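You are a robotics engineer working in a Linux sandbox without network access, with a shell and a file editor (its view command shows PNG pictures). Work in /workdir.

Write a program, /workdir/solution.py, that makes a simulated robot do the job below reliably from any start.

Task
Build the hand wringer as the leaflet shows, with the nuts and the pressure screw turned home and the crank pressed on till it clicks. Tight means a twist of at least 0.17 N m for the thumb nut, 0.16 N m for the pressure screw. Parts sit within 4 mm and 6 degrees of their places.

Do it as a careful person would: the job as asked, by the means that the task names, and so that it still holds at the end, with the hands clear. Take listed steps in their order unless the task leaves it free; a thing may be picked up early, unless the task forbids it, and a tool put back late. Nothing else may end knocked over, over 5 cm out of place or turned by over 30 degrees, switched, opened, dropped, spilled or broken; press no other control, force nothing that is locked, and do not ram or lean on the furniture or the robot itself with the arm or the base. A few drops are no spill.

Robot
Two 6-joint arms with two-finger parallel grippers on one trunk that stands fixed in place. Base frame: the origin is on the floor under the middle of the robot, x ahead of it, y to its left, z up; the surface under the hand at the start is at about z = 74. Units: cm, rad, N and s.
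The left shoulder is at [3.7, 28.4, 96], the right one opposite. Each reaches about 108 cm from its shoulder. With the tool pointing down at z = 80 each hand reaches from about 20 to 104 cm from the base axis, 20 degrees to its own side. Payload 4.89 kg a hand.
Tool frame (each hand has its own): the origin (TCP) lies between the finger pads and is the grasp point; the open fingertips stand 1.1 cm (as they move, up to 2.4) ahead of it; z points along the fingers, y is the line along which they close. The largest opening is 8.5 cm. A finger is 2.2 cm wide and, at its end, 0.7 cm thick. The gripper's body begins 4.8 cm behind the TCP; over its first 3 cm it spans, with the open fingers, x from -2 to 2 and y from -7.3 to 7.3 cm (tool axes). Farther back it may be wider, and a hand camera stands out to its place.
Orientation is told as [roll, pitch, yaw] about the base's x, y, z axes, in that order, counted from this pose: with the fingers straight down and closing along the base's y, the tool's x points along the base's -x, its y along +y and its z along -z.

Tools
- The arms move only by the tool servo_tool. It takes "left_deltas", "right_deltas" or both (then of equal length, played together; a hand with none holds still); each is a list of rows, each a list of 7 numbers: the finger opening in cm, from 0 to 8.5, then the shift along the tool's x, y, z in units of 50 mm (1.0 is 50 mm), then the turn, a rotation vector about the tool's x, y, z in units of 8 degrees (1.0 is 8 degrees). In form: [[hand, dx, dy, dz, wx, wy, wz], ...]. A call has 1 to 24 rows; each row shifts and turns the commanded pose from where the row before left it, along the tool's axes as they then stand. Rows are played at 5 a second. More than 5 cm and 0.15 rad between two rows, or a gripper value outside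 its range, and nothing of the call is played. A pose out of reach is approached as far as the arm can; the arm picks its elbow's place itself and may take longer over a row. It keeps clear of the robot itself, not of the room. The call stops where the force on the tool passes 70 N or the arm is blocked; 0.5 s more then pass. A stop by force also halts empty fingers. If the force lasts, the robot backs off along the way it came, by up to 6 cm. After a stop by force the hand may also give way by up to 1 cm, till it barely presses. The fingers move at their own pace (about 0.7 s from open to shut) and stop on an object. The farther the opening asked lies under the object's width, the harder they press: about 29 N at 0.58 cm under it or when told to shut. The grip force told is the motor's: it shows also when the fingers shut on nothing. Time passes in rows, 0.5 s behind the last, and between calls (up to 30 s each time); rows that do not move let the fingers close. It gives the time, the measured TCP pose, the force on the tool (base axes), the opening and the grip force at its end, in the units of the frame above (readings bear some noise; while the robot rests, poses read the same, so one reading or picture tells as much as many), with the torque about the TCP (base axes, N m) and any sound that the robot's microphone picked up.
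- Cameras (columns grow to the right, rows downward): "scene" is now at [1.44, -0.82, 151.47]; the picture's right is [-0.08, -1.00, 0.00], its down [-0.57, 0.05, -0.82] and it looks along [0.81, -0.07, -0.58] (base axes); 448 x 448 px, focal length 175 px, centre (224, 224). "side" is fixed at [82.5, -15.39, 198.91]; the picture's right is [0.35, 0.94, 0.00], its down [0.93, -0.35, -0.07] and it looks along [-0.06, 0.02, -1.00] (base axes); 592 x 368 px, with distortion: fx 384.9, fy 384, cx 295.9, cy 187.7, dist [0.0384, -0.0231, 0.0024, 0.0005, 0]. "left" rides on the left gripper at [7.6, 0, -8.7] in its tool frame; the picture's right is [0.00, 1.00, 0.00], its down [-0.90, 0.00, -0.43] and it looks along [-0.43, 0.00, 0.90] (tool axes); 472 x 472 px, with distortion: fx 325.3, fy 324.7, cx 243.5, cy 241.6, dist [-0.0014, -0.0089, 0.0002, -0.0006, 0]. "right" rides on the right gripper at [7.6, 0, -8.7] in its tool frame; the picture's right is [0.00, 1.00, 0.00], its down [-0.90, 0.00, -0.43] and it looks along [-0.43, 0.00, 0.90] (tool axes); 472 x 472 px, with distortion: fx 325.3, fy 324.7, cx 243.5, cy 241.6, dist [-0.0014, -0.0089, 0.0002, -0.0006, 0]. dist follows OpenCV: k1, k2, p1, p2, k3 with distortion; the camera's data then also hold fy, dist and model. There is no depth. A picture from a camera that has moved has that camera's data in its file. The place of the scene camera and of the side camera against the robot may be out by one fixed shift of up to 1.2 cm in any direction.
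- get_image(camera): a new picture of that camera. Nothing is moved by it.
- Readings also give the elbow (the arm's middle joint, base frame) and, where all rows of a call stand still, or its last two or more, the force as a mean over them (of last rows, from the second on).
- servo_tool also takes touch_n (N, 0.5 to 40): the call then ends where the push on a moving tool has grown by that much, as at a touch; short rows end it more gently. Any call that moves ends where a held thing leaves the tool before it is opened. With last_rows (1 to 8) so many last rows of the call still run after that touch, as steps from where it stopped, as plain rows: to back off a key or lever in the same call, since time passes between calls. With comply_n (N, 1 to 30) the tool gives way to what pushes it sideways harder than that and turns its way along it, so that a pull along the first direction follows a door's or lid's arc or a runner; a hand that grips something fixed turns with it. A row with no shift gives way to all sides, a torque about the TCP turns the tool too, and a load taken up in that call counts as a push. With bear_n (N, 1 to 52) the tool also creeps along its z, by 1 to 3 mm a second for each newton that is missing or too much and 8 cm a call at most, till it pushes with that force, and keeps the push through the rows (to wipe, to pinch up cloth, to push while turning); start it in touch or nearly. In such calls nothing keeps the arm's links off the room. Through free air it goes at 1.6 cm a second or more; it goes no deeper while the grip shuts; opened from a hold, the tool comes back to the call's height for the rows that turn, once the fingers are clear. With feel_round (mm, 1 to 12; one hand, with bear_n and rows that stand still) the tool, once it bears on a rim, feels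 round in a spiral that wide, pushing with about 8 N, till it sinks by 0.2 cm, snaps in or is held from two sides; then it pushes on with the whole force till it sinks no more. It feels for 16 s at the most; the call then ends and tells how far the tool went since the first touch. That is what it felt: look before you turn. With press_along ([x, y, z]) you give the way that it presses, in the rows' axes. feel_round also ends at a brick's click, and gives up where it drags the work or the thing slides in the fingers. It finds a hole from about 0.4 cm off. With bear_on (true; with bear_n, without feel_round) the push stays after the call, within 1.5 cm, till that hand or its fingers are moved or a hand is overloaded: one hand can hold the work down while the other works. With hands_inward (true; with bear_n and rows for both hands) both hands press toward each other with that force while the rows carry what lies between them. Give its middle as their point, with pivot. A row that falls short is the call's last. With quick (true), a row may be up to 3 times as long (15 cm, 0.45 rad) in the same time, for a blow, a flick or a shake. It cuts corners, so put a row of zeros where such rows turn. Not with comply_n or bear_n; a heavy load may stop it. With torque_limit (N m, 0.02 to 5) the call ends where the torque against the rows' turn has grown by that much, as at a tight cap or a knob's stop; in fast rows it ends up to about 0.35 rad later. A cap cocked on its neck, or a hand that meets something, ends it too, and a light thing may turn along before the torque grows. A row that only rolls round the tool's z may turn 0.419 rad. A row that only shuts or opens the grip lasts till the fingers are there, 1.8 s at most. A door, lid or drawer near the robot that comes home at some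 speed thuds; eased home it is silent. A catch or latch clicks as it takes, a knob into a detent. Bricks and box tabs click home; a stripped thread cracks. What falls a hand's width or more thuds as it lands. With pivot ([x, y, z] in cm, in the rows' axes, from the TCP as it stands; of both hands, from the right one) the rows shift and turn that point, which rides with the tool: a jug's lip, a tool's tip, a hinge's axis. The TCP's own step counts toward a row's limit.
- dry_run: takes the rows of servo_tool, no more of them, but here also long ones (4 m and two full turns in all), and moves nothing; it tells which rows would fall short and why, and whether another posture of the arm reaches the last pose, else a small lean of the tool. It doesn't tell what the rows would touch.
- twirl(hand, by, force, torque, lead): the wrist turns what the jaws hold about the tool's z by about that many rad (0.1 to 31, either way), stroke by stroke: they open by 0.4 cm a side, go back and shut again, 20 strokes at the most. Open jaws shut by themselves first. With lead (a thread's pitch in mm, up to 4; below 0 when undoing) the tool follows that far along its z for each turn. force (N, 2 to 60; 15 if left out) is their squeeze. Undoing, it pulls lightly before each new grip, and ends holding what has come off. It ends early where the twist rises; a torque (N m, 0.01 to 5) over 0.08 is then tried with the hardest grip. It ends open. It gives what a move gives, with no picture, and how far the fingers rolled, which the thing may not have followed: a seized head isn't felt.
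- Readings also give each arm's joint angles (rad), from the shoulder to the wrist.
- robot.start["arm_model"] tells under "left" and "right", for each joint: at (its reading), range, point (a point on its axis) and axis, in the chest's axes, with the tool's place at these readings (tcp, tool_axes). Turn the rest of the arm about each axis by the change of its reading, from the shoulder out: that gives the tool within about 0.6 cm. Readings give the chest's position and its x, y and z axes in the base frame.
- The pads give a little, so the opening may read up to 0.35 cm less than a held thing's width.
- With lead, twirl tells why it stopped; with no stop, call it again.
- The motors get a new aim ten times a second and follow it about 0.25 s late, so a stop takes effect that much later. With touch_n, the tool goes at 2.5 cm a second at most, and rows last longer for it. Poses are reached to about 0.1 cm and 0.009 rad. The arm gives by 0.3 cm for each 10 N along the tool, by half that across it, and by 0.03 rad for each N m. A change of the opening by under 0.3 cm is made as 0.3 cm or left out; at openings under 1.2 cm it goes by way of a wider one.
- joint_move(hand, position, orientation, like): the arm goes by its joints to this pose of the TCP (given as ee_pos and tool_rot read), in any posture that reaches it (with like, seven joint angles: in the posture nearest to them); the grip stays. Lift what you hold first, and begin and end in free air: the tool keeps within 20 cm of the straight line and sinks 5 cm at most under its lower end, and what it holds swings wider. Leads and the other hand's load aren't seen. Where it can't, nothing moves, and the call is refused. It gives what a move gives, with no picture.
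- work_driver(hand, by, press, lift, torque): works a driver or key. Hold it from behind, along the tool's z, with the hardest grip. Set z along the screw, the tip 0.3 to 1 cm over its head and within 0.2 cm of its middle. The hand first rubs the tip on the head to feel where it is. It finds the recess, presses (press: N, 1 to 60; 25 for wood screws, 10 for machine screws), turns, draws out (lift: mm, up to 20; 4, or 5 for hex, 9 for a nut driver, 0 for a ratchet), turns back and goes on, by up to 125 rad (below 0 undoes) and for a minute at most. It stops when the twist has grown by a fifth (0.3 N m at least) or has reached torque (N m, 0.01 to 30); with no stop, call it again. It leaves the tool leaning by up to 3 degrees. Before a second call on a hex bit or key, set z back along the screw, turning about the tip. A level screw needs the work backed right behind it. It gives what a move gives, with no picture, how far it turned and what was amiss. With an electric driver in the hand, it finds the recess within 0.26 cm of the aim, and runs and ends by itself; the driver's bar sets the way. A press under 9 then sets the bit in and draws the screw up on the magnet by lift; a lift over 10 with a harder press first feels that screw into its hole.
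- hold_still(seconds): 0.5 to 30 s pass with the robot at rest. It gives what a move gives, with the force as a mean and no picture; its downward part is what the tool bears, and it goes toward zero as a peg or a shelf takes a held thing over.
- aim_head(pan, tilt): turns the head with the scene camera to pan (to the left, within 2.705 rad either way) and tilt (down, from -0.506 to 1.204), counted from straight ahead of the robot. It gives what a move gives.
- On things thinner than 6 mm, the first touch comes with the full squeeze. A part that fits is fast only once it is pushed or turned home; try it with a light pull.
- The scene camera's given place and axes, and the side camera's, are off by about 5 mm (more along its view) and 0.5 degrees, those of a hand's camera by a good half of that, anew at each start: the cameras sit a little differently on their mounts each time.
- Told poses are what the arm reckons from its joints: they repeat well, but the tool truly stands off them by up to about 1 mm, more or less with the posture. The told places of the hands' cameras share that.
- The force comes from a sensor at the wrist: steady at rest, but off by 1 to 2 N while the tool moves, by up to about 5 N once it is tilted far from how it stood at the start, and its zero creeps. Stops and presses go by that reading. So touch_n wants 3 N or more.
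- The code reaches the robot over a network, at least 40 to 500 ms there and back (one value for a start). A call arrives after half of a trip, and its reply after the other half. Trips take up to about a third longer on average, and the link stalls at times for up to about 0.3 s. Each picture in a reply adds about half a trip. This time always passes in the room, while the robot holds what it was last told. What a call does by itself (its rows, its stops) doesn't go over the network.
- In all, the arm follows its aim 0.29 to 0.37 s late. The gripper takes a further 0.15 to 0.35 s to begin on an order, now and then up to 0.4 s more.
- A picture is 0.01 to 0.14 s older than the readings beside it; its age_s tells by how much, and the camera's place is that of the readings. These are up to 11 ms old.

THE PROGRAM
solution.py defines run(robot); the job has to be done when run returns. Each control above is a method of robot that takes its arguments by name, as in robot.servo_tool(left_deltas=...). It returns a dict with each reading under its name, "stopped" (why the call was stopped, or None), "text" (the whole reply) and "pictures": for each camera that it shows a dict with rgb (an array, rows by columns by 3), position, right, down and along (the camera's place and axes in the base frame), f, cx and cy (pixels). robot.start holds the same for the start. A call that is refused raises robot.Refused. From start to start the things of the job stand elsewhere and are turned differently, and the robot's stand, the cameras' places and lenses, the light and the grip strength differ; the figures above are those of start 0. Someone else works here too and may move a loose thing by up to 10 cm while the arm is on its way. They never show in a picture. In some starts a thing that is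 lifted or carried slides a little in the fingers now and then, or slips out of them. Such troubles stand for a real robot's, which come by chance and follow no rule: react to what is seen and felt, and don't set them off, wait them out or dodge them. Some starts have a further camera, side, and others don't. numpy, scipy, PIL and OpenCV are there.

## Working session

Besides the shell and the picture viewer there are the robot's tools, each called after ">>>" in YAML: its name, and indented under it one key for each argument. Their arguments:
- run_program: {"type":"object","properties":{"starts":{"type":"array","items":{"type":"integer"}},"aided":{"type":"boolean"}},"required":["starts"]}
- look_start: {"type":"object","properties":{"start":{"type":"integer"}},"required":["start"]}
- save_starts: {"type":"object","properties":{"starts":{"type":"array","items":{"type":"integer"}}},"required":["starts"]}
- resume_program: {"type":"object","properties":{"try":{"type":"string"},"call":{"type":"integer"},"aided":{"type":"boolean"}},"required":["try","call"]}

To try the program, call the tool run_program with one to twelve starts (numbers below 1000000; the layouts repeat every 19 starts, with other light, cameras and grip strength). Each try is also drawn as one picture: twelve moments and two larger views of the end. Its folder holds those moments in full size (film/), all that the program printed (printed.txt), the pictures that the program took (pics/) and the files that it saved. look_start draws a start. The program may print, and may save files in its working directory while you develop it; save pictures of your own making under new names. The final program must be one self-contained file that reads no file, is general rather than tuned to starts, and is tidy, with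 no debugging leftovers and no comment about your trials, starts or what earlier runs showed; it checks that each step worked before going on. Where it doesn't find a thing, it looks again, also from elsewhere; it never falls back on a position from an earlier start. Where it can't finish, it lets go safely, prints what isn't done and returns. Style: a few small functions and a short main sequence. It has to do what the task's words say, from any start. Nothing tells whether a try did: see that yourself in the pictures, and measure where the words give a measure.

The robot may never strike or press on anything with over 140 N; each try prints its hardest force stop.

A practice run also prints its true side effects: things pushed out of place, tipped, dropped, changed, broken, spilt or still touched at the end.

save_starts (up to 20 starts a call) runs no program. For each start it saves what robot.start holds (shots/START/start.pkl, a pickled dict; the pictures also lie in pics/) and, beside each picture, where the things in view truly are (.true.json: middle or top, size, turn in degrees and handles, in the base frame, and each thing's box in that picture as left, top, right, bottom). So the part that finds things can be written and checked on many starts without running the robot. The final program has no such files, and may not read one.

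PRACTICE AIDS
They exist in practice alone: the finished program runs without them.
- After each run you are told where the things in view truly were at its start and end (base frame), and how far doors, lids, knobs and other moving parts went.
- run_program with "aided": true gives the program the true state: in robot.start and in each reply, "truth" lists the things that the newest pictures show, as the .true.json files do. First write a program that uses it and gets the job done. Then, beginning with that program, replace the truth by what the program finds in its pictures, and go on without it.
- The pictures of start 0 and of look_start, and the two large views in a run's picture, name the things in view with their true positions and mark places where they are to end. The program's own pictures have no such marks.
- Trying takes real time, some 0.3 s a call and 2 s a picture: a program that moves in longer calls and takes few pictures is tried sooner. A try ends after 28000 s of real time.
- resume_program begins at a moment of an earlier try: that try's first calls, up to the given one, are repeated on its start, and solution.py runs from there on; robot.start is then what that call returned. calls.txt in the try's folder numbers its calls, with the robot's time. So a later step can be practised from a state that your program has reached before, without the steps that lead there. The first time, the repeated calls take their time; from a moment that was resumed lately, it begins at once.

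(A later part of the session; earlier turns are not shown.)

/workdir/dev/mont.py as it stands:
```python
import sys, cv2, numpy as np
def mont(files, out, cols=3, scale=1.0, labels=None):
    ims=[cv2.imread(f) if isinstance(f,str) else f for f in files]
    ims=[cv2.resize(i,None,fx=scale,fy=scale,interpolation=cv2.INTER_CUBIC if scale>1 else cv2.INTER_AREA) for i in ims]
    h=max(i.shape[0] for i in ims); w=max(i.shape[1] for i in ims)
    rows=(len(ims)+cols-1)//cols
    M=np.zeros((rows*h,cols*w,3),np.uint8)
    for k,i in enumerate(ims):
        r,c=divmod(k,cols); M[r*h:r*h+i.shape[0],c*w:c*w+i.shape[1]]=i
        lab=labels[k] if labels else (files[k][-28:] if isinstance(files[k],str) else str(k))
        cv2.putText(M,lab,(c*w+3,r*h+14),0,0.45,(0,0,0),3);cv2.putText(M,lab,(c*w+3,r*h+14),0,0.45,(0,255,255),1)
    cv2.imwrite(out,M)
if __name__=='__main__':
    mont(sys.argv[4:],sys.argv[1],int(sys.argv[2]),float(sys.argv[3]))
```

```bash
cd /workdir; cat src/f_handling.py src/g_frame.py
```

```text
# ---------------------------------------------------------------- planning how to carry a part

LEANS = (0, 0.2, -0.2, 0.4, -0.4, 0.6, -0.6, 0.8, -0.8, 1.0, -1.0, 1.17, -1.17)


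def span(width, skew):
    """The opening at which the pads meet a thing of this width that lies askew between them."""
    return (width + 2.0 * np.abs(np.sin(skew))) / np.cos(skew)


class Grip:
    """One way to take a part that lies at T: `tool` is the pose of the tool in the part's axes."""

    def __init__(self, hand, T, pinch, flip, lean, skew=0.0):
        point, axis, self.width = pinch
        point, across = apply(T, point), apply(spin(Z, skew), flip * T[:3, :3] @ axis)
        tips = max(point[2] - 0.8, hand.bench.table + 0.12)
        tool = shift(*point[:2], tips + 0.8 * np.cos(lean) + 1.1 * abs(np.sin(lean)))
        tool[:3, :3] = np.array([unit(np.cross(across, Z)), across, unit(Z - across[2] * across)]).T
        self.hand, self.pinch, self.lean, self.skew = hand, pinch, lean, skew
        self.tool = inv(T) @ tool @ spin(Y, lean) @ DOWN @ shift(z=0.8 - fingertip(self.width))
        self.wide = min(8.5, span(self.width, skew) + 1.4)


def grips(bench, kind, T, skew):
    """The grips with which an arm can reach a part at this pose, each with its awkwardness."""
    for hand, pinch, flip, lean in itertools.product(bench.hands, kind.pinches, (1, -1), LEANS):
        if abs(T[2, :3] @ pinch[1]) < 0.3:
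            grip, best = Grip(hand, T, pinch, flip, lean, skew), kind.pinches[0]
            cost = abs(lean) + 0.1 * np.linalg.norm(pinch[0] - best[0]) + 1.5 * (pinch[2] != best[2])
            cost += strain(hand, T @ grip.tool) + strain(hand, raised(T @ grip.tool, 5))
            if cost < np.inf:
                yield cost, grip


class Aim:
    """Where a part is to go: the poses that will do, the way in (a shift back from them), and the tool's most tilt."""

    def __init__(self, goals, entry, tilt=1.2, offset=np.inf):
        self.goals, self.entry, self.tilt, self.offset = goals, entry, tilt, offset


def plan_carry(bench, thing, start, aim, skew=0.0):
    """The handiest grip that takes the thing up at the start and in to one of the goals, and that goal; or None."""
    options, others = [], bench.obstacles(thing)
    for cost, grip in grips(bench, thing.kind, start, skew):
        for goal in aim.goals if abs(grip.pinch[0][0]) < aim.offset else ():
            put = goal @ grip.tool
            tilt = np.arccos(np.clip(-put[2, 2], -1, 1))
            if tilt < aim.tilt:
                options.append((cost + tilt + 2.5 * np.arccos(min(1, goal[2, 2])) + strain(grip.hand, put)
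                                + strain(grip.hand, shift(*aim.entry) @ put), grip, goal))
    options = sorted((o for o in options if o[0] < np.inf), key=lambda o: o[0])

    @functools.lru_cache(maxsize=None)
    def takes(grip, need):
        way = [raised(start @ grip.tool, height) for height in (0, 2, 5)]
        return grip.hand.can_pass(way, grip.wide, others + [(thing.shape, start)], need)

    for need in 0.3, 0.05:
        for _, grip, goal in options:
            way = [shift(*share * aim.entry) @ goal @ grip.tool for share in np.linspace(0, 1, 5)]
            if takes(grip, need) and grip.hand.can_pass(way, grip.width + 0.6, others, need):
                return grip, goal
    return None


def free_places(bench, thing, rest, near, avoid=(), count=6):
    """Some poses, in a few handy spots near the given one, in which the thing can lie with room round it."""
    low = bench.rim.min(0) - 20
    free = cv2.fillConvexPoly(np.zeros((200, 200), np.uint8), np.int32(bench.rim - low), 1)
    for shape, T in [*bench.obstacles(thing), *avoid]:
        outline = cv2.convexHull(np.int32(np.round(apply(T, shape.corners)[:, :2] - low)))
        cv2.polylines(cv2.fillConvexPoly(free, outline, 0), [outline], True, 0, 8 if shape.high[2] > 15 else 1)
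    room, spots = cv2.distanceTransform(free, cv2.DIST_L2, 5), []
    footprints = [(turn, np.int32(np.round(apply(turn @ rest, thing.shape.probes)[:, :2]))) for turn in turns(Z, 8)]
    for cell in sorted(np.argwhere(room > 4)[:, ::-1], key=lambda cell: np.linalg.norm(cell + low - near)):
        spot = shift(*(cell + low), bench.table)
        if len(spots) < count and all(np.linalg.norm(cell - other) > 8 for other in spots) \
                and min(Posture(hand.side, spot @ DOWN).stretch for hand in bench.hands) < 76:
            fitting = [turn for turn, cells in footprints if room[tuple((cells + cell).T[::-1])].min() > 3]
            spots += [cell] * bool(fitting)
            yield from (spot @ turn @ rest for turn in fitting)


def plan_stopover(bench, thing, aim, near, avoid=()):
    """A carry to a free place from which the thing can go on to its aim, if any; failing that, to any free place."""
    places = [place for rest in thing.kind.rests for place in free_places(bench, thing, rest, near, avoid)
              if thing.kind is not SCREW or abs(place[2, 2]) < 0.5]
    fallback = None
    for skew in 0, 0.2, -0.2, 0.4, -0.4, 0.6, -0.6:
        for place in places:
            carry = plan_carry(bench, thing, thing.pose, Aim([place], 4 * Z), skew)
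            if carry and (aim is None or plan_carry(bench, thing, place, aim)):
                return carry
            fallback = fallback or carry
        if fallback:
            break
    return fallback


# ---------------------------------------------------------------- picking up and putting down

ON_TABLE = 0.3, 0.3, 0.03, 0.002, 0.002, 0.06
STEADY = 0.12, 0.12, 0.08, 0.002, 0.002, 0.015
FIRMLY_HELD = 0.07, 0.04, 0.07, 0.01, 0.012, 0.015
LOOSELY_HELD = 0.35, 0.06, 0.35, 0.02, 0.12, 0.04


def sight(bench, thing, views, spread):
    """Fits a thing that should be near its last known pose."""
    T = bench.place_of(thing)
    spread = np.array(spread) * np.r_[[1] * 5, min(1, 4 / thing.shape.radius)]
    fit = Fit([(view, thing.shape) for view in views], T, shift(*T[:3, 3]), spread, bench.obstacles(thing))
    note("sight", thing.kind.name, fit.step.round(3), round(fit.score, 2), round(fit.evidence), fmt(fit.pose))  # dev
    show(thing.kind.name, views[-1], [(thing.shape, fit.pose)], others=bench.obstacles(thing))  # dev
    return fit


def sight_frame(bench, view):
    """The frame's pose as this view has it."""
    fit = sight(bench, bench.frame, [view], STEADY)
    if fit.evidence > 40 and fit.score < 0.2:
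        raise Trouble("the frame isn't where it was", bench.frame)
    bench.frame.pose = between(bench.frame.pose, fit.pose, 0.5)
    return fit.pose


def sight_held(hand, view):
    """Finds how the held thing now sits between the fingers, which it may have slid in. Tells whether it could."""
    thing, pads = hand.held, view.tool @ shift(z=fingertip(view.opening) - 0.8)
    firm, loose = (Fit([(view, thing.shape)], view.tool @ hand.hold, pads, s) for s in (FIRMLY_HELD, LOOSELY_HELD))
    fit = loose if loose.score > firm.score + 0.08 else firm
    note("held", thing.kind.name, *[(f.step.round(2).tolist(), round(f.score, 2)) for f in (firm, loose)], "SLID" * (fit is loose))  # dev
    show("held", view, [(thing.shape, fit.pose)])  # dev
    if fit.score > 0.15:
        thing.pose, hand.hold = fit.pose, inv(view.tool) @ fit.pose
    return fit.score > 0.15


def short_of(hand, goal, way):
    return (goal[:3, 3] - hand.pose[:3, 3]) @ way


def close_on(hand, take, grip, thing):
    """Lowers the open fingers round a thing and shuts them on it."""
    hand.move(raised(take, 3), 2, opening=grip.wide)
    if hand.move(take, 0.5, touch_n=6) and short_of(hand, take, -Z) > 0.3:
        hand.move(raised(hand.aim, 4))
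        raise Trouble(f"the fingers touched something on the way to the {thing.kind.name}", thing)
    hand.gripped = hand.grip(grip.width - 1.0)
    if not grip.width - 0.6 < hand.gripped < span(grip.width, grip.skew) + 0.3:
        hand.grip(min(8.5, max(grip.wide, hand.gripped + 0.7)))
        hand.move(raised(hand.aim, 5))
        raise Trouble(f"the fingers missed the {thing.kind.name}", thing)


def pick(bench, thing, grip):
    hand = grip.hand
    hand.travel(hand.within_reach(raised(thing.pose @ grip.tool, 5 + 0.5 * thing.shape.radius)), 8.5)
    fit = sight(bench, thing, [hand.look()], ON_TABLE)
    if fit.score < 0.3:
        raise Trouble(f"the {thing.kind.name} isn't where it was", thing)
    thing.pose = fit.pose
    close_on(hand, thing.pose @ grip.tool, grip, thing)
    skews, point = np.linspace(0, grip.skew, 9), apply(thing.pose, grip.pinch[0])
    turned = grip.skew - skews[np.argmin(np.abs(span(grip.width, skews) - 0.15 - hand.gripped))]
    hand.held, hand.hold = thing, inv(hand.pose) @ pose(point, turned * Z) @ shift(*-point) @ thing.pose
    hand.move(raised(hand.aim, 4), 1.0)


def let_go(hand, away, seat=None):
    """Opens the fingers a little and draws them away by a shift."""
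    thing, hand.held = hand.held, None
    thing.seat = seat
    hand.grip(hand.reading("opening") + 0.8)
    hand.move(shift(*away) @ hand.aim, 1.5, touch_n=10)


def put_down(bench, hand, place):
    """Sets the held thing down on the table."""
    thing = hand.held
    hand.travel(raised(place @ inv(hand.hold), 4))
    sight_held(hand, hand.look())
    target = place @ inv(hand.hold)
    hand.move(raised(target, 1.5), 0.6, touch_n=5) or hand.move(raised(target, -0.3), 0.2, touch_n=4)
    if short_of(hand, target, -Z) > 0.8:
        hand.move(raised(hand.aim, 4))
        raise Trouble(f"something is in the way of putting the {thing.kind.name} down")
    let_go(hand, 5 * Z)
    thing.pose = place


def move_aside(bench, thing, aim, near, avoid=()):
    carry = plan_stopover(bench, thing, aim, near, avoid)
    if not carry:
        raise Trouble(f"no hand can get the {thing.kind.name} to a better place", thing)
    note("stopover", thing.kind.name, carry[0].hand.name, (carry[0].lean, carry[0].skew), fmt(thing.pose), "->", fmt(carry[1]))  # dev
    pick(bench, thing, carry[0])
    put_down(bench, carry[0].hand, carry[1])


def fetch(bench, kind, aim):
    """Picks up a part with a grip that can take it to its aim, if need be after setting it down on the way."""
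    for _ in range(4):
        if not bench.loose(kind):
            survey(bench)
        things = sorted(bench.loose(kind), key=lambda thing: gap(thing.pose, aim.goals[0])[0])
        if not things:
            raise Trouble(f"no {kind.name} is to be seen")
        for thing in things:
            carry = plan_carry(bench, thing, thing.pose, aim)
            if carry:
                note("carry", kind.name, carry[0].hand.name, carry[0].lean, carry[0].pinch[0], fmt(carry[1] @ carry[0].tool))  # dev
                pick(bench, thing, carry[0])
                return carry[0].hand, carry[1]
        move_aside(bench, things[0], aim, (55, 0.7 * aim.goals[0][1, 3] + 0.3 * things[0].pose[1, 3]))
    raise Trouble(f"no grip takes the {kind.name} to its place")


def press(hand, goal, way, limit, done):
    """Pushes toward the goal, step by step, till `done` or the force passes the limit. Gives the distance left."""
    idle, left = hand.reading("wrist_force"), short_of(hand, goal, way)
    for _ in range(45):
        before, step = left, np.clip(left, 0.25, 1.0 if limit > 30 else 0.25)
        stopped = hand.play([shift(*way * step * share) @ hand.aim for share in (0.5, 1)])
        left, force = short_of(hand, goal, way), (idle - hand.reading("wrist_force")) @ way
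        note("   press", round(left, 2), (hand.reading("wrist_force") - idle).round(1))  # dev
        if stopped or force > limit or left < -0.6 or done(left, before - left, force):
            break
    return left


def bottomed(left, headway, force):
    return left < 0.3 and headway < 0.1 and force > 6


def empty_hand(bench, hand):
    """Puts what the hand holds down on a free spot."""
    thing = hand.held
    rest = min(thing.kind.rests, key=lambda rest: -rest[2, :3] @ thing.pose[2, :3])
    level = Rotation.align_vectors([Z], [thing.pose[:3, :3] @ rest[2, :3]])[0].as_matrix() @ thing.pose[:3, :3]
    places = [P for P in free_places(bench, thing, rest, thing.pose[:2, 3] - (15, 0)) if strain(hand, P @ inv(hand.hold)) < 3]
    for place in sorted(places, key=lambda P: -np.trace(P[:3, :3].T @ level))[:8]:
        with contextlib.suppress(Trouble):
            return put_down(bench, hand, place)
        if not hand.held:
            break
    raise Trouble(f"the {thing.kind.name} couldn't be put down", None if hand.held else thing)


def recover(bench, trouble):
    """After a trouble: frees the hands and brings what is known up to date."""
    for hand in bench.hands:
        hand.aim = hand.pose
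        if hand.held:
            empty_hand(bench, hand)
    if trouble.thing in bench.loose(*PARTS):
        look_again(bench, trouble.thing)
    elif bench.frame:
        find_frame(bench)


def insist(bench, step, *arguments):
    """Does a step; after any trouble it tidies up and tries again, a few times."""
    trouble = None
    for _ in range(6):
        try:
            if trouble:
                recover(bench, trouble)
            return step(bench, *arguments)
        except bench.robot.Refused as refusal:
            trouble = Trouble(f"a move was refused ({refusal})")
        except Trouble as new:
            trouble = new
        print(f"Trouble: {trouble}.")
        note("TROUBLE", trouble, bench.reply["time_s"])  # dev
    raise trouble


# ---------------------------------------------------------------- bringing the frame within easy reach

NUT_SEATS = [shift(11.2 * x, 2.45 * y, 20.4) for x, y in ((1, 1), (-1, -1), (-1, 1), (1, -1))]
WORK_ROOM = Shape([box((-15, 25), (-9.5, 9.5), (1.2, 20))], step=1.0)


def tipped_board(side, tilt):
    """The pose of a feed board on its pins while it is still tipped up about its outer edge."""
    return shift(0, 8.15 * side, 8.3) @ spin(X, -side * tilt) @ shift(y=-2.1 * side)


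def handy(bench, F, fixtures, margin):
    """Whether the hands can do the steps that reach farthest with the frame at this pose."""
    places = [raised(seat, 5) for seat in NUT_SEATS] + [shift(z=27)]
    places += [shift(0, 2 * side, 4.5) @ tipped_board(side, 0.28) for side in (1, -1)]
    return clearance([(WORK_ROOM, F)], fixtures) > margin - 0.5 and all(
        any(Posture(hand.side, T).stretch < 78.7 - margin and hand.room(T, 5.0, fixtures) > 1 + margin
            for hand in bench.hands for T in (F @ place @ turn @ DOWN for turn in HALF_TURNS)) for place in places)


def plan_move(bench):
    """The nearest handy pose of the frame, the room needed to get there, and the parts that lie in that room."""
    start, parts, best = bench.frame.pose, bench.loose(*PARTS), None
    fixtures = [(thing.shape, thing.pose) for thing in bench.loose(LEAFLET, CRADLE, STAND)]
    spare = [min(1.0, clearance([(FRAME.shape, start)], [fixture]) - 0.2) for fixture in fixtures]
    for move in sorted(itertools.product(np.arange(0, -26, -2), np.arange(-10, 11, 2)), key=np.linalg.norm):
        F, length = shift(*move) @ start, np.linalg.norm(move)
        if (best is None or length < best[0]) and handy(bench, F, fixtures, min(length, 1.2)):
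            swept = [(FRAME.shape, T) for T in line(start, F, 1.5)]
            if all(clearance(swept, [fixture], 1.0) >= need for fixture, need in zip(fixtures, spare)):
                blocking = [part for part in parts if length and (clearance(swept, [(part.shape, part.pose)]) < 1.0
                                                                  or clearance(swept[-1:], [(part.shape, part.pose)]) < 2.0)]
                if best is None or length + 5 * len(blocking) < best[0]:
                    best = length + 5 * len(blocking), F, swept + [(WORK_ROOM, F)], blocking
    if best is None:
        raise Trouble("there is no place on the table where the frame is within reach")
    return best[1:]


def frame_grips(bench, F):
    """For each hand a grip on one of the frame's two nearest brackets that also serves at the pose F."""
    start, found = bench.frame.pose, {}
    nearest = sorted(FRAME.pinches, key=lambda pinch: apply(start, pinch[0])[0])[:2]
    built = [(FRAME.shape, np.eye(4))] + [(thing.shape, thing.seat) for thing in bench.things if thing.seat is not None]
    others = [(thing.shape, thing.pose) for thing in bench.loose(LEAFLET, CRADLE, STAND, *PARTS)]
    for hand, pinch in zip(bench.hands, sorted(nearest, key=lambda pinch: -apply(start, pinch[0])[1])):
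        options = [Grip(hand, start, pinch, flip, lean) for flip in (1, -1) for lean in LEANS]
        options = [grip for grip in options if all(
            hand.can_pass([raised(T @ grip.tool, height) for height in (0, 2, 5)], grip.wide,
                          others + [(shape, T @ seat) for shape, seat in built], 0.2)
            for T in (start, F))]
        found[hand] = sorted(options, key=lambda grip: abs(grip.lean) + sum(strain(hand, T @ grip.tool) for T in (start, F)))
    for pair in itertools.product(*found.values()):
        bodies = [[(hand_shape(grip.wide), start @ grip.tool)] for grip in pair]
        if clearance(*bodies) > 2 and all(grip.hand.room(start @ grip.tool, grip.wide, body) > 1
                                          for grip, body in zip(pair, bodies[::-1])):
            return pair
    raise Trouble("the two hands can't get hold of the frame")


def wheel_frame(bench, F):
    """Lifts the frame's near side a little with both hands, draws it to the pose F and lets it down."""
    frame, pair = bench.frame, frame_grips(bench, F)
    for grip in pair:
        grip.hand.travel(raised(frame.pose @ grip.tool, 5), grip.wide, alone=grip is pair[0])
    takes = [sight_frame(bench, grip.hand.look()) @ grip.tool for grip in pair]
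    try:
        for grip, take in zip(pair, takes):
            close_on(grip.hand, take, grip, frame)
        near = (pair[0].pinch[0] + pair[1].pinch[0]) * (0.5, 0.5, 0)
        edge = -np.sign(near) * (13.0, 6.5, 0)
        tipped = pose(edge, unit(np.cross(near, Z)) * 0.8 / np.linalg.norm(near - edge)) @ shift(*-edge)
        stops = [frame.pose, frame.pose @ tipped, F @ tipped, F]
        holds = {grip.hand: inv(frame.pose) @ grip.hand.aim for grip in pair}
        for A, B in zip(stops, stops[1:]):
            if bench.play({hand: [T @ hold for T in line(A, B, 0.4)] for hand, hold in holds.items()}):
                raise Trouble("the frame met something on its way", frame)
            frame.pose = B
    finally:
        for grip in pair:
            grip.hand.grip(grip.wide)
        bench.play({hand: [raised(hand.aim, height) for height in (1, 2, 3, 4, 5)] for hand in bench.hands})


def place_frame(bench):
    """Sees to it that the frame stands where the hands can do all steps, moving parts out of its way first."""
    for _ in range(len(PARTS)):
        F, room, blocking = plan_move(bench)
        note("frame plan", fmt(bench.frame.pose), "->", fmt(F), [t.kind.name for t in blocking])  # dev
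        if gap(F, bench.frame.pose)[0] < 1:
            return
        for part in blocking:
            move_aside(bench, part, None, part.pose[:2, 3], room)
        wheel_frame(bench, F)
        find_frame(bench)
    raise Trouble("the frame doesn't stay where it is put")
```

```bash
cd /workdir; cat src/h_steps.py src/i_main.py; cat dev/build.py; ls dev
```

```text
# ---------------------------------------------------------------- the steps of the leaflet

SLOT_MOUTH, SCREW_START, NUT_START = 18.58, 20.2, 21.0
SCREW_PITCH, TIGHT = 0.4, 0.25
SEATED = 0.1, 0.1, 0.25, 0.02, 0.02, 0.02
STANDING = 0.15, 0.15, 0.25, 0.05, 0.05, 0.2


def line_up(bench, hand, seat, back):
    """Holds the part off its seat by a shift, looks at both, and gives the tool's pose that seats it."""
    hand.travel(shift(*back) @ bench.frame.pose @ seat @ inv(hand.hold))
    view = hand.look()
    if not sight_held(hand, view):
        raise Trouble(f"the {hand.held.kind.name} sits askew in the fingers")
    return sight_frame(bench, view) @ seat @ inv(hand.hold)


def bring(bench, kind, seats, entry, slack=0.3, hover=1.5 * Z, **limits):
    """Fetches a part and lowers it onto one of the seats. Gives the hand, which still holds it, and that seat."""
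    goals = [bench.frame.pose @ seat @ turn for seat in seats for turn in kind.alike]
    back = inv(bench.frame.pose)
    hand, goal = fetch(bench, kind, Aim(goals, entry * Z, **limits))
    for aside, force in (0, 10), (0, 20), (0.2, 10), (-0.2, 10), (0.35, 20), (-0.35, 20):
        target = line_up(bench, hand, back @ goal, entry * Z + hover)
        target = shift(*aside * unit(np.cross(target[:3, 1], Z))) @ target
        hand.move(raised(target, entry), 1.0)
        hand.move(raised(target, 0.6), 0.3, touch_n=4) or hand.move(raised(target, -0.3), 0.12, touch_n=4)
        left = short_of(hand, target, -Z)
        if left > slack:
            left = press(hand, target, -Z, force, lambda left, *_: left < slack / 2)
            hand.move(hand.pose)
        note("brought", kind.name, aside, round(left, 2))  # dev
        if left < slack:
            return hand, back @ goal
        hand.move(raised(target, entry), 1.0)
    raise Trouble(f"the {kind.name} doesn't go in")


def confirm(bench, hand, thing):
    """Looks whether a part sits on its seat. If it is seen to sit wrong, it counts as loose again."""
    view = hand.look()
    sight_frame(bench, view)
    fit = sight(bench, thing, [view], SEATED)
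    truth(bench, thing)  # dev
    if fit.score > 0.3 and (np.linalg.norm(fit.step[:3]) > 0.45 or np.linalg.norm(fit.step[3:5]) > 0.09):
        thing.pose, thing.seat = fit.pose, None
        raise Trouble(f"the {thing.kind.name} doesn't sit right")


def fit_part(bench, kind, seat, entry):
    if not bench.part_at(kind, seat):
        hand, seat = bring(bench, kind, [seat], entry, offset=4)
        let_go(hand, (entry + 1) * Z, seat)
        confirm(bench, hand, bench.part_at(kind, seat))


def start_bearing(bench, kind, seat):
    """Sets a bearing into its slot, as far as it slides freely while the hand has room."""
    hand, mouth = bring(bench, kind, [raised(seat, SLOT_MOUTH - seat[2, 3])], 2.2, 0.35)
    others, fingers, top = bench.obstacles(hand.held), hand_shape(hand.width + 0.8), hand.pose[2, 3]
    way = list(itertools.takewhile(lambda T: clearance([(fingers, T)], others) > 0.05,
                                   line(hand.aim, raised(hand.aim, seat[2, 3] - SLOT_MOUTH), 0.2)))
    if way and not bench.reply["stopped"]:
        hand.play(way, touch_n=4)
    sunk = top - hand.pose[2, 3]
    note("bearing sank", round(sunk, 2), len(way))  # dev
    let_go(hand, (sunk + 3) * Z, raised(mouth, -sunk))


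def poke(point, yaw, lean, opening):
    """The pose of a leaning tool whose lowest fingertip edge is at the point."""
    return pose(point, yaw * Z) @ spin(Y, lean) @ DOWN @ shift(1.1 * np.sign(lean), 0, -fingertip(opening))


def push_bearing(bench, thing, seat):
    """Pushes a bearing down its slot with the fingertips, one finger on either side of a post."""
    opening, floor = 2.2, thing.shape.high[2] - 0.6 * (thing.kind is not TOP)
    drop, others, options = thing.seat[2, 3] - seat[2, 3], bench.obstacles(thing), []
    above = max(drop + 1.5, 22.5 - seat[2, 3] - floor)
    for hand, yaw, lean in itertools.product(bench.hands, (PI / 2, -PI / 2), (1.0, -1.0, 1.12, -1.12)):
        tool = seat @ poke((0, -0.2 * np.sign(yaw * lean), floor), yaw, lean, opening)
        way = [raised(bench.frame.pose @ tool, height) for height in np.linspace(0, above, 8)]
        if hand.can_pass(way, opening, others, 0.0):
            cost = abs(lean) + strain(hand, way[0]) + strain(hand, way[-1]) + 0.01 * gap(hand.aim, way[-1])[0]
            options.append((cost, hand, tool))
    if not options:
        raise Trouble(f"no hand can get at the {thing.kind.name}")
    _, hand, tool = min(options, key=lambda option: option[0])
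    note("poke", hand.name, fmt(tool), len(options))  # dev
    hand.travel(raised(bench.frame.pose @ tool, above), opening)
    target = sight_frame(bench, hand.look()) @ tool
    hand.move(raised(target, drop + 0.6), 0.5, touch_n=5)
    left = press(hand, target, -Z, 60, bottomed)
    thing.seat = raised(seat, left * (left > 0.4))
    hand.move(raised(hand.pose, 2), 1.0)
    sight(bench, thing, [hand.look()], SEATED)  # dev
    truth(bench, thing)  # dev
    hand.move(raised(target, above), 1.5)
    if abs(left) > 0.4:
        raise Trouble(f"the {thing.kind.name} doesn't come to rest where it should")


def fit_bearing(bench, kind, seat):
    if not bench.part_at(kind, seat):
        start_bearing(bench, kind, seat)
    push_bearing(bench, bench.part_at(kind, seat), seat)


def twirl_nut(bench, hand, by):
    """Turns the nut between the fingers by up to that angle. Gives how far it went, and whether it got tight."""
    axis, rolled = hand.aim, 0.0
    while rolled < abs(by) - 1:
        bench.reply = bench.robot.twirl(hand=hand.name, by=float(np.sign(by) * min(31, abs(by) - rolled)),
                                        lead=float(np.sign(by)), torque=TIGHT)
        more, stopped = abs(bench.reply["fingers rolled"]), bench.reply["stopped"]
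        hand.aim, hand.opening, rolled = hand.pose, float(hand.reading("opening")), rolled + more
        note("twirl", stopped, round(rolled, 1), bench.reply["time_s"], (hand.pose[:3, 3] - axis[:3, 3]).round(2), bench.reply.get("heard"))  # dev
        if stopped or more < 0.5:
            return rolled, "twist" in str(stopped)
        hand.move(pose((*axis[:2, 3], hand.aim[2, 3]), (yaw_of(hand.aim) - yaw_of(axis)) * Z) @ pose(turn=turn_of(axis)))
    return rolled, False


def fit_nut(bench, seat):
    if bench.part_at(NUT, seat):
        return
    hand, start = bring(bench, NUT, [raised(seat, NUT_START - seat[2, 3])], 2.2, 0.35, tilt=0.1)
    nut, hand.held = hand.held, None
    rolled, tight = twirl_nut(bench, hand, 70)
    if not tight or rolled < 25:
        twirl_nut(bench, hand, -rolled - 2)
        hand.held = nut
        hand.gripped = hand.grip(NUT.pinches[0][2] - 1.0)
        hand.move(raised(hand.aim, 3), 0.5)
        raise Trouble("the thumb nut didn't run home")
    nut.seat = raised(start, seat[2, 3] - NUT_START)
    hand.move(raised(hand.aim, 3), 1.0)
    confirm(bench, hand, nut)


def over_bar(bench, hand, screw):
    """The tool's pose that takes the standing screw by the ends of its bar, with the wrist rolled well back."""
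    T = bench.place_of(screw) @ pose(5.21 * Z, PI / 2 * Z) @ DOWN @ shift(z=0.6 - fingertip(5.2))
    roll = Posture(hand.side, T).roll
    return T @ spin(Z, wrap(roll + 0.35, PI) - 0.35 - roll)


def wind(hand, angle, step, **options):
    """Rolls the tool clockwise by the angle and follows the screw's thread."""
    angles = np.linspace(0, angle, 2 + int(angle / step))[1:]
    return hand.play([hand.aim @ pose(SCREW_PITCH * a / (2 * PI) * Z, a * Z) for a in angles] + [], **options)


def screw_stroke(bench, hand, screw, slowly):
    """Gives the screw up to half a turn. Tells whether it is tight."""
    take = over_bar(bench, hand, screw)
    back = Posture(hand.side, take).roll - Posture(hand.side, hand.aim).roll
    hand.play(line(hand.aim, hand.aim @ spin(Z, back / 2), swing=0.4) + line(hand.aim @ spin(Z, back / 2), hand.aim @ spin(Z, back), swing=0.4))
    hand.move(take, 0.5, touch_n=6)
    idle, first, tight = hand.reading("torque")[2], Posture(hand.side, hand.aim).roll, False
    if abs(hand.grip(4.0) - 5.2) > 0.4:
        hand.grip(6.6)
        raise Trouble("the fingers missed the bar of the pressure screw")
    if wind(hand, 1.3 - first, 0.05 if slowly else 0.13, torque_limit=0.1):
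        for _ in range(15):
            wind(hand, 0.025, 0.01)
            tight = hand.reading("torque")[2] - idle > TIGHT
            if tight:
                break
    turned = Posture(hand.side, hand.pose).roll - first
    screw.seat = screw.seat @ pose(-SCREW_PITCH * turned / (2 * PI) * Z, -turned * Z)
    hand.grip(6.5)
    return tight


def fit_screw(bench, seat):
    """Stands the pressure screw in the bridge's hole and turns it home by its bar."""
    if not bench.part_at(SCREW, seat):
        hand, start = bring(bench, SCREW, [raised(seat, SCREW_START - seat[2, 3])], 2.0, 0.5)
        let_go(hand, -4 * hand.aim[:3, 2], raised(start, -0.25))
    screw = bench.part_at(SCREW, seat)
    hand = min(bench.hands, key=lambda hand: strain(hand, raised(over_bar(bench, hand, screw), 3)))
    hand.travel(raised(over_bar(bench, hand, screw), 3), 6.6)
    view = hand.look()
    sight_frame(bench, view)
    fit = sight(bench, screw, [view], STANDING)
    if fit.score < 0.2:
        screw.pose, screw.seat = bench.place_of(screw), None
        raise Trouble("the pressure screw doesn't stand in its hole", screw)
    screw.seat = pose(screw.seat[:3, 3], yaw_of(inv(bench.frame.pose) @ fit.pose) * Z)
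    tight = any(screw_stroke(bench, hand, screw, screw.seat[2, 3] < seat[2, 3] + 0.6) for _ in range(14))
    hand.move(raised(hand.aim, 3), 1.0)
    note("screw", tight, fmt(screw.seat))  # dev
    screw.seat[2, 3] = seat[2, 3]
    if not tight:
        raise Trouble("the pressure screw doesn't get tight")
    confirm(bench, hand, screw)


def fit_board(bench, side):
    """Hooks a feed board over its pins, tipped so that the hand clears the rollers, and lets it down."""
    seat = shift(0, 6.2 * side, 8.25)
    if not bench.part_at(BOARD, seat):
        hand, _ = bring(bench, BOARD, [tipped_board(side, tilt) for tilt in (0.24, 0.28, 0.32)], 1.8, 0.35,
                        hover=2 * side * bench.frame.pose[:3, 1] + 1.2 * Z, offset=4)
        let_go(hand, -4 * hand.aim[:3, 2], seat)
        confirm(bench, hand, bench.part_at(BOARD, seat))


def press_crank(bench, hand, seat):
    """Pushes the held crank onto the shaft. Tells whether it clicked."""
    out = bench.frame.pose[:3, 0]
    for aside in np.array([(0, 0), (0, 0), (0.2, 0), (-0.2, 0), (0, 0.2), (0, -0.2)]):
        target = line_up(bench, hand, shift(0, *aside) @ seat, 3 * out)
        hand.move(shift(*2.4 * out) @ target, 1.0)
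        hand.move(shift(*0.6 * out) @ target, 0.15, touch_n=4)
        if press(hand, target, -out, 14, lambda left, *_: left < 1.0) < 1.0:
            press(hand, target, -out, 50, lambda *_: "snap" in str(bench.reply.get("heard")))
        clicked = "snap" in str(bench.reply.get("heard"))
        hand.move(hand.pose)
        if clicked:
            return True
        hand.move(shift(*3 * out) @ target, 0.4, touch_n=15)
    return False


def fit_crank(bench, seat):
    if not bench.part_at(CRANK, seat):
        F = bench.frame.pose
        hand, goal = fetch(bench, CRANK, Aim([F @ seat @ turn for turn in CRANK.alike], 3 * F[:3, 0]))
        if not press_crank(bench, hand, inv(F) @ goal):
            raise Trouble("the crank doesn't click onto the shaft")
        note("crank released at", fmt(inv(bench.frame.pose) @ hand.held.pose))  # dev
        let_go(hand, -5 * hand.aim[:3, 2], seat)


def hang_crank(bench):
    """Takes the crank's handle between the fingers for a moment, so that it comes to hang straight down."""
    crank = next(thing for thing in bench.things if thing.kind is CRANK)
    T, obstacles = bench.place_of(crank), bench.obstacles()
    options = [Grip(hand, T, CRANK_HANDLE, flip, lean) for hand in bench.hands for flip in (1, -1) for lean in LEANS]
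    options = [grip for grip in options if grip.hand.can_pass([raised(T @ grip.tool, h) for h in (0, 4, 8)], 7, obstacles, 0.3)]
    if not options:
        raise Trouble("no hand can get at the crank's handle")
    grip = min(options, key=lambda grip: abs(grip.lean) + strain(grip.hand, T @ grip.tool))
    hand, grip.wide = grip.hand, 7.0
    hand.travel(raised(T @ grip.tool, 8), 8.5)
    view = hand.look()
    Fit2 = Fit([(view, crank.shape)], T, T, (0.1, 0.1, 0.1, 0.15, 0.02, 0.02), bench.obstacles(crank)); note("crank hangs", Fit2.step.round(2), Fit2.score)  # dev
    close_on(hand, sight_frame(bench, view) @ crank.seat @ grip.tool, grip, crank)
    hand.grip(4.0)
    hand.move(raised(hand.aim, 8), 1.5)
    Fit2 = Fit([(hand.look(), crank.shape)], T, T, (0.1, 0.1, 0.1, 0.15, 0.02, 0.02), bench.obstacles(crank)); note("crank hangs", Fit2.step.round(2), Fit2.score)  # dev


# ---------------------------------------------------------------- the job

def get_ready(bench):
    """Lifts the hands clear of the table, parks them and calibrates their cameras."""
    for hand in bench.hands:
        hand.move(hand.within_reach(raised(hand.aim, max(0, bench.table + 38 - hand.aim[2, 3]))))
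        hand.park()
        if not hand.calibrate():
            raise Trouble(f"the {hand.name} camera doesn't make out its fingers")


def clear_hands(bench):
    for hand in bench.hands:
        hand.aim = hand.pose
        if hand.held:
            empty_hand(bench, hand)
    for hand in sorted(bench.hands, key=lambda hand: abs(hand.aim[1, 3])):
        hand.park()


STEPS = [
    ("checking the cameras", get_ready),
    ("finding the parts", survey),
    ("finding the frame's front", find_front),
    ("drip pan", fit_part, PAN, shift(z=1.55), 3.0),
    *[("bronze bearing", fit_bearing, BRONZE, shift(x, 0, 7.0)) for x in (11.2, -11.2)],
    ("drive roller", fit_part, DRIVE_ROLLER, shift(z=8.8), 12.5),
    *[("middle bearing", fit_bearing, MIDDLE, shift(x, 0, 8.85)) for x in (11.2, -11.2)],
    ("top roller", fit_part, TOP_ROLLER, shift(z=12.65), 9.0),
    *[("top bearing", fit_bearing, TOP, shift(x, 0, 12.7)) for x in (11.2, -11.2)],
    ("leaf spring", fit_part, SPRING, shift(z=14.45), 7.5),
    ("thrust cup", fit_part, CUP, shift(z=17.05), 1.5),
    ("bridge", fit_part, BRIDGE, shift(z=19.2), 3.3),
    ("setting the frame within reach", place_frame),
    *[("thumb nut", fit_nut, seat) for seat in NUT_SEATS],
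    ("pressure screw", fit_screw, shift(z=18.43)),
    *[("feed board", fit_board, side) for side in (1, -1)],
    ("crank", fit_crank, shift(15.35, 0, 8.8)),
    ("hanging the crank straight", hang_crank),
]


def run(robot):
    bench, done = Bench(robot), 0
    try:
        for _, step, *arguments in STEPS:
            insist(bench, step, *arguments)
            done += 1
            save(bench, done)  # dev
        print("The wringer is built.")
    except Trouble:
        print("Not done: " + ", ".join(name for name, *_ in STEPS[done:]) + ".")
    with contextlib.suppress(Trouble):
        insist(bench, clear_hands)
"build.py final | dev [first last [state]]"
import sys,glob,re
if sys.argv[1]=='final':
    text=''.join(open(f).read() for f in sorted(glob.glob('/workdir/src/*.py')))
    text=''.join(l for l in text.splitlines(True) if not l.rstrip().endswith('# dev'))
    open('/workdir/solution.py','w').write(text);compile(text,'solution.py','exec');print(len(text.splitlines()),'lines')
else:
    # self-contained snapshot, so that src may be edited while it runs
    text=''.join(open(f).read() for f in sorted(glob.glob('/workdir/src/*.py')))
    lib=open('/workdir/dev/lib.py').read()
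    lib=''.join(l for l in lib.splitlines(True) if not l.startswith('for _f in'))
    first,last=(int(a) for a in (sys.argv[2:4] or (0,99)))
    state=sys.argv[4] if len(sys.argv)>4 else None
    text+='\n'+lib+f'''
def run(robot):
    import traceback
    bench={'restore(robot,%r)'%state if state else 'Bench(robot)'}
    done={first}
    try:
        for _,step,*arguments in STEPS[{first}:{last}]:
            note('=====',done,_,'cpu',round(time.process_time()))
            insist(bench,step,*arguments);done+=1;save(bench,done)
        if {last}>50: insist(bench,clear_hands)
    except Trouble: print('NOT DONE',STEPS[done][0])
    except Exception: traceback.print_exc(file=sys.stdout);note(traceback.format_exc())
    print('steps',done,'time',bench.reply['time_s'],'cpu',round(time.process_time()))
'''
    open('/workdir/solution.py','w').write(text);compile(text,'solution.py','exec')
__pycache__
bot.py
build.py
cam.py
chk.py
exp
geom_models.py
geomfit.py
lg.sh
lib.py
mock.py
mont.py
par.sh
rect.py
t1.py
t2.py
t3.py
t4.py
t5.py
t6.py
t7.py
t8.py
tmp
```

```bash
cd /workdir; cat dev/lib.py; python3 dev/build.py dev
```

```text
"loads src/*.py into this namespace + dev helpers"
import glob,json,sys,pickle,time,os
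sys.path.insert(0,'/workdir/dev')
for _f in sorted(glob.glob('/workdir/src/*.py')): exec(compile(open(_f).read(),_f,'exec'))
from mont import mont
def load(path):
    path=path.replace('.png','')
    d=json.load(open(path+'.json')); d['rgb']=cv2.imread(path+'.png')[:,:,::-1].copy(); return d
def told(p):
    T=shift(*p['position']);T[:3,:3]=Rotation.from_matrix(np.array([p[k] for k in ('right','down','along')]).T).as_matrix();return T
def draw(view,items,s=4,pad=14,others=(),size=600,crop=True):
    "items: [(shape,T)]"
    uvs=[view.project(apply(T,sh.points[[k for k in view.edges(sh,T,others) if sh.length[k]>0]])).reshape(-1,2) for sh,T in items]
    uv=np.vstack(uvs) if uvs else np.zeros((0,2))
    H,W=view.rgb.shape[:2]
    lo,hi=(np.maximum(uv.min(0)-pad,0).astype(int),np.minimum(uv.max(0)+pad,(W-1,H-1)).astype(int)) if crop and len(uv) else (np.zeros(2,int),np.array((W,H)))
    s=min(s,size/max(hi-lo))
    im=cv2.resize(view.rgb[lo[1]:hi[1],lo[0]:hi[0],::-1].astype(np.uint8),None,fx=s,fy=s,interpolation=cv2.INTER_CUBIC)
    for uv,c in zip(uvs,[(255,0,255),(255,255,0),(0,0,255),(0,255,0),(255,0,0)]*9):
        for p in (uv-lo+.5)*s-.5: cv2.circle(im,tuple(np.round(p*8).astype(int)),5,c,-1,cv2.LINE_AA,3)
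    return cv2.rotate(im,cv2.ROTATE_180)
def at(x,y,z,deg): return pose((x,y,z),(0,0,np.radians(deg)))
def fmt(T): return '%s %s'%(T[:3,3].round(2),np.degrees(Rotation.from_matrix(T[:3,:3]).as_euler('xyz')).round(1))
LOG=None
def note(*a):
    global LOG
    if LOG is None: LOG=open('log.txt' if 'runs' in os.getcwd() else os.devnull,'a')
    print(*a,file=LOG,flush=True)
def log(hand,n,options):
    r=hand.bench.reply;e=hand.pose[:3,3]-hand.aim[:3,3]
    note('  %6.1f %s %d rows %s at %s err %s F %s T %s open %.2f/%.2f grip %.0f %s %s'%(r['time_s'],hand.name[0],n,options or '',hand.pose[:3,3].round(2),e.round(2),hand.reading('wrist_force'),hand.reading('torque'),hand.reading('opening'),hand.opening,hand.reading('grasp_force'),(r['stopped'] or '')[:75],
       {k:v for k,v in r.items() if k not in ('text','pictures','truth','stopped','time_s','arm_model') and not k.startswith(('left_','right_','chest','head','left j','right j'))} or ''))
VIEWS=[0]
def log_view(hand,view):
    VIEWS[0]+=1;view.number=VIEWS[0]
    os.makedirs('views',exist_ok=True)
    pickle.dump(dict(rgb=view.rgb.astype(np.uint8),f=view.focal[0],fy=view.focal[1],cx=view.middle[0],cy=view.middle[1],dist=view.dist,pose=view.pose,tool=view.tool,opening=view.opening,hand=hand.name,mount=hand.mount),open('views/%03d.pk'%view.number,'wb'))
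    note('  view',view.number,hand.name,'tool-vs-reading',(inv(hand.pose)@view.tool)[:3,3].round(3),turn_of(inv(hand.pose)@view.tool).round(4))
def load_view(path,bench=None):
    d=pickle.load(open(path,'rb'));v=View(d,d['pose'],[(hand_shape(round(d['opening'],1),False),d['tool'])]);v.tool,v.opening,v.hand,v.number=d['tool'],d['opening'],d['hand'],int(path[-6:-3])
    if bench: v.hand=bench.hands[d['hand']=='right']
    return v
def show(name,view,items,**kw):
    os.makedirs('over',exist_ok=True);cv2.imwrite('over/%03d_%s.jpg'%(view.number,name),draw(view,items,**kw))
def ortho(view,T,xs,ys,ppc=60,grid=True):
    "rectify plane z=0 of T; grid every cm"
    x=np.arange(xs[0],xs[1],1/ppc);y=np.arange(ys[1],ys[0],-1/ppc)
    P=np.stack([*np.meshgrid(x,y),np.zeros((len(y),len(x)))],-1)
    im=cv2.remap(view.rgb,view.project(apply(T,P)).astype(np.float32),None,cv2.INTER_CUBIC).clip(0,255).astype(np.uint8)[:,:,::-1].copy()
    if grid:
        for a in np.arange(np.ceil(xs[0]*2)/2,xs[1],.5):
            for b in np.arange(np.ceil(ys[0]*2)/2,ys[1],.5):
                cv2.circle(im,(int(round((a-xs[0])*ppc)),int(round((ys[1]-b)*ppc))),2 if a%1==0 and b%1==0 else 1,(0,0,255) if a==0 or b==0 else (255,255,0),-1)
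    return im

def truth(bench,thing=None):
    "dev: true place of a seated thing in the true frame's axes"
    if 'truth' not in bench.robot.start: return
    seen=bench.reply.get('truth') or []
    note('TRUTH',[(o['name'],o['centre'],o['yaw'],o['tilt']) for o in seen if thing is None or o['name'] in (thing.kind.name,'wringer frame')])
def save(bench,tag):
    d=dict(things=[(t.kind.name,t.pose,t.seat) for t in bench.things],mounts=[h.mount for h in bench.hands],told=[h.told_mount for h in bench.hands],gains=[h.gain for h in bench.hands],rim=bench.rim,
           hands=[(h.aim,h.opening) for h in bench.hands],time=bench.reply['time_s'],views=VIEWS[0])
    if 'runs' in os.getcwd(): pickle.dump(d,open('state_%s.pk'%tag,'wb'))
    note('=== saved',tag,'time',bench.reply['time_s'])
def restore(robot,path):
    d=pickle.load(open(path,'rb'));K={k.name:k for k in globals().values() if isinstance(k,Kind)}
    robot.start.setdefault('pictures',{})
    for h in ('left','right'):
        if h not in robot.start['pictures']: robot.start['pictures'][h]=robot.get_image(camera=h)['pictures'][h]
    b=Bench(robot)
    for n,T,s in d['things']:
        b.things.append(Thing(K[n],T));b.things[-1].seat=s
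    b.frame=b.loose(FRAME)[0];b.rim=d['rim']
    for h,g in zip(b.hands,d.get('gains',(1,1))): h.gain=g
    for h,m,t,(aim,o) in zip(b.hands,d['mounts'],d['told'],d['hands']):
        h.mount,h.told_mount,h.opening=m,t,o
    return b
```

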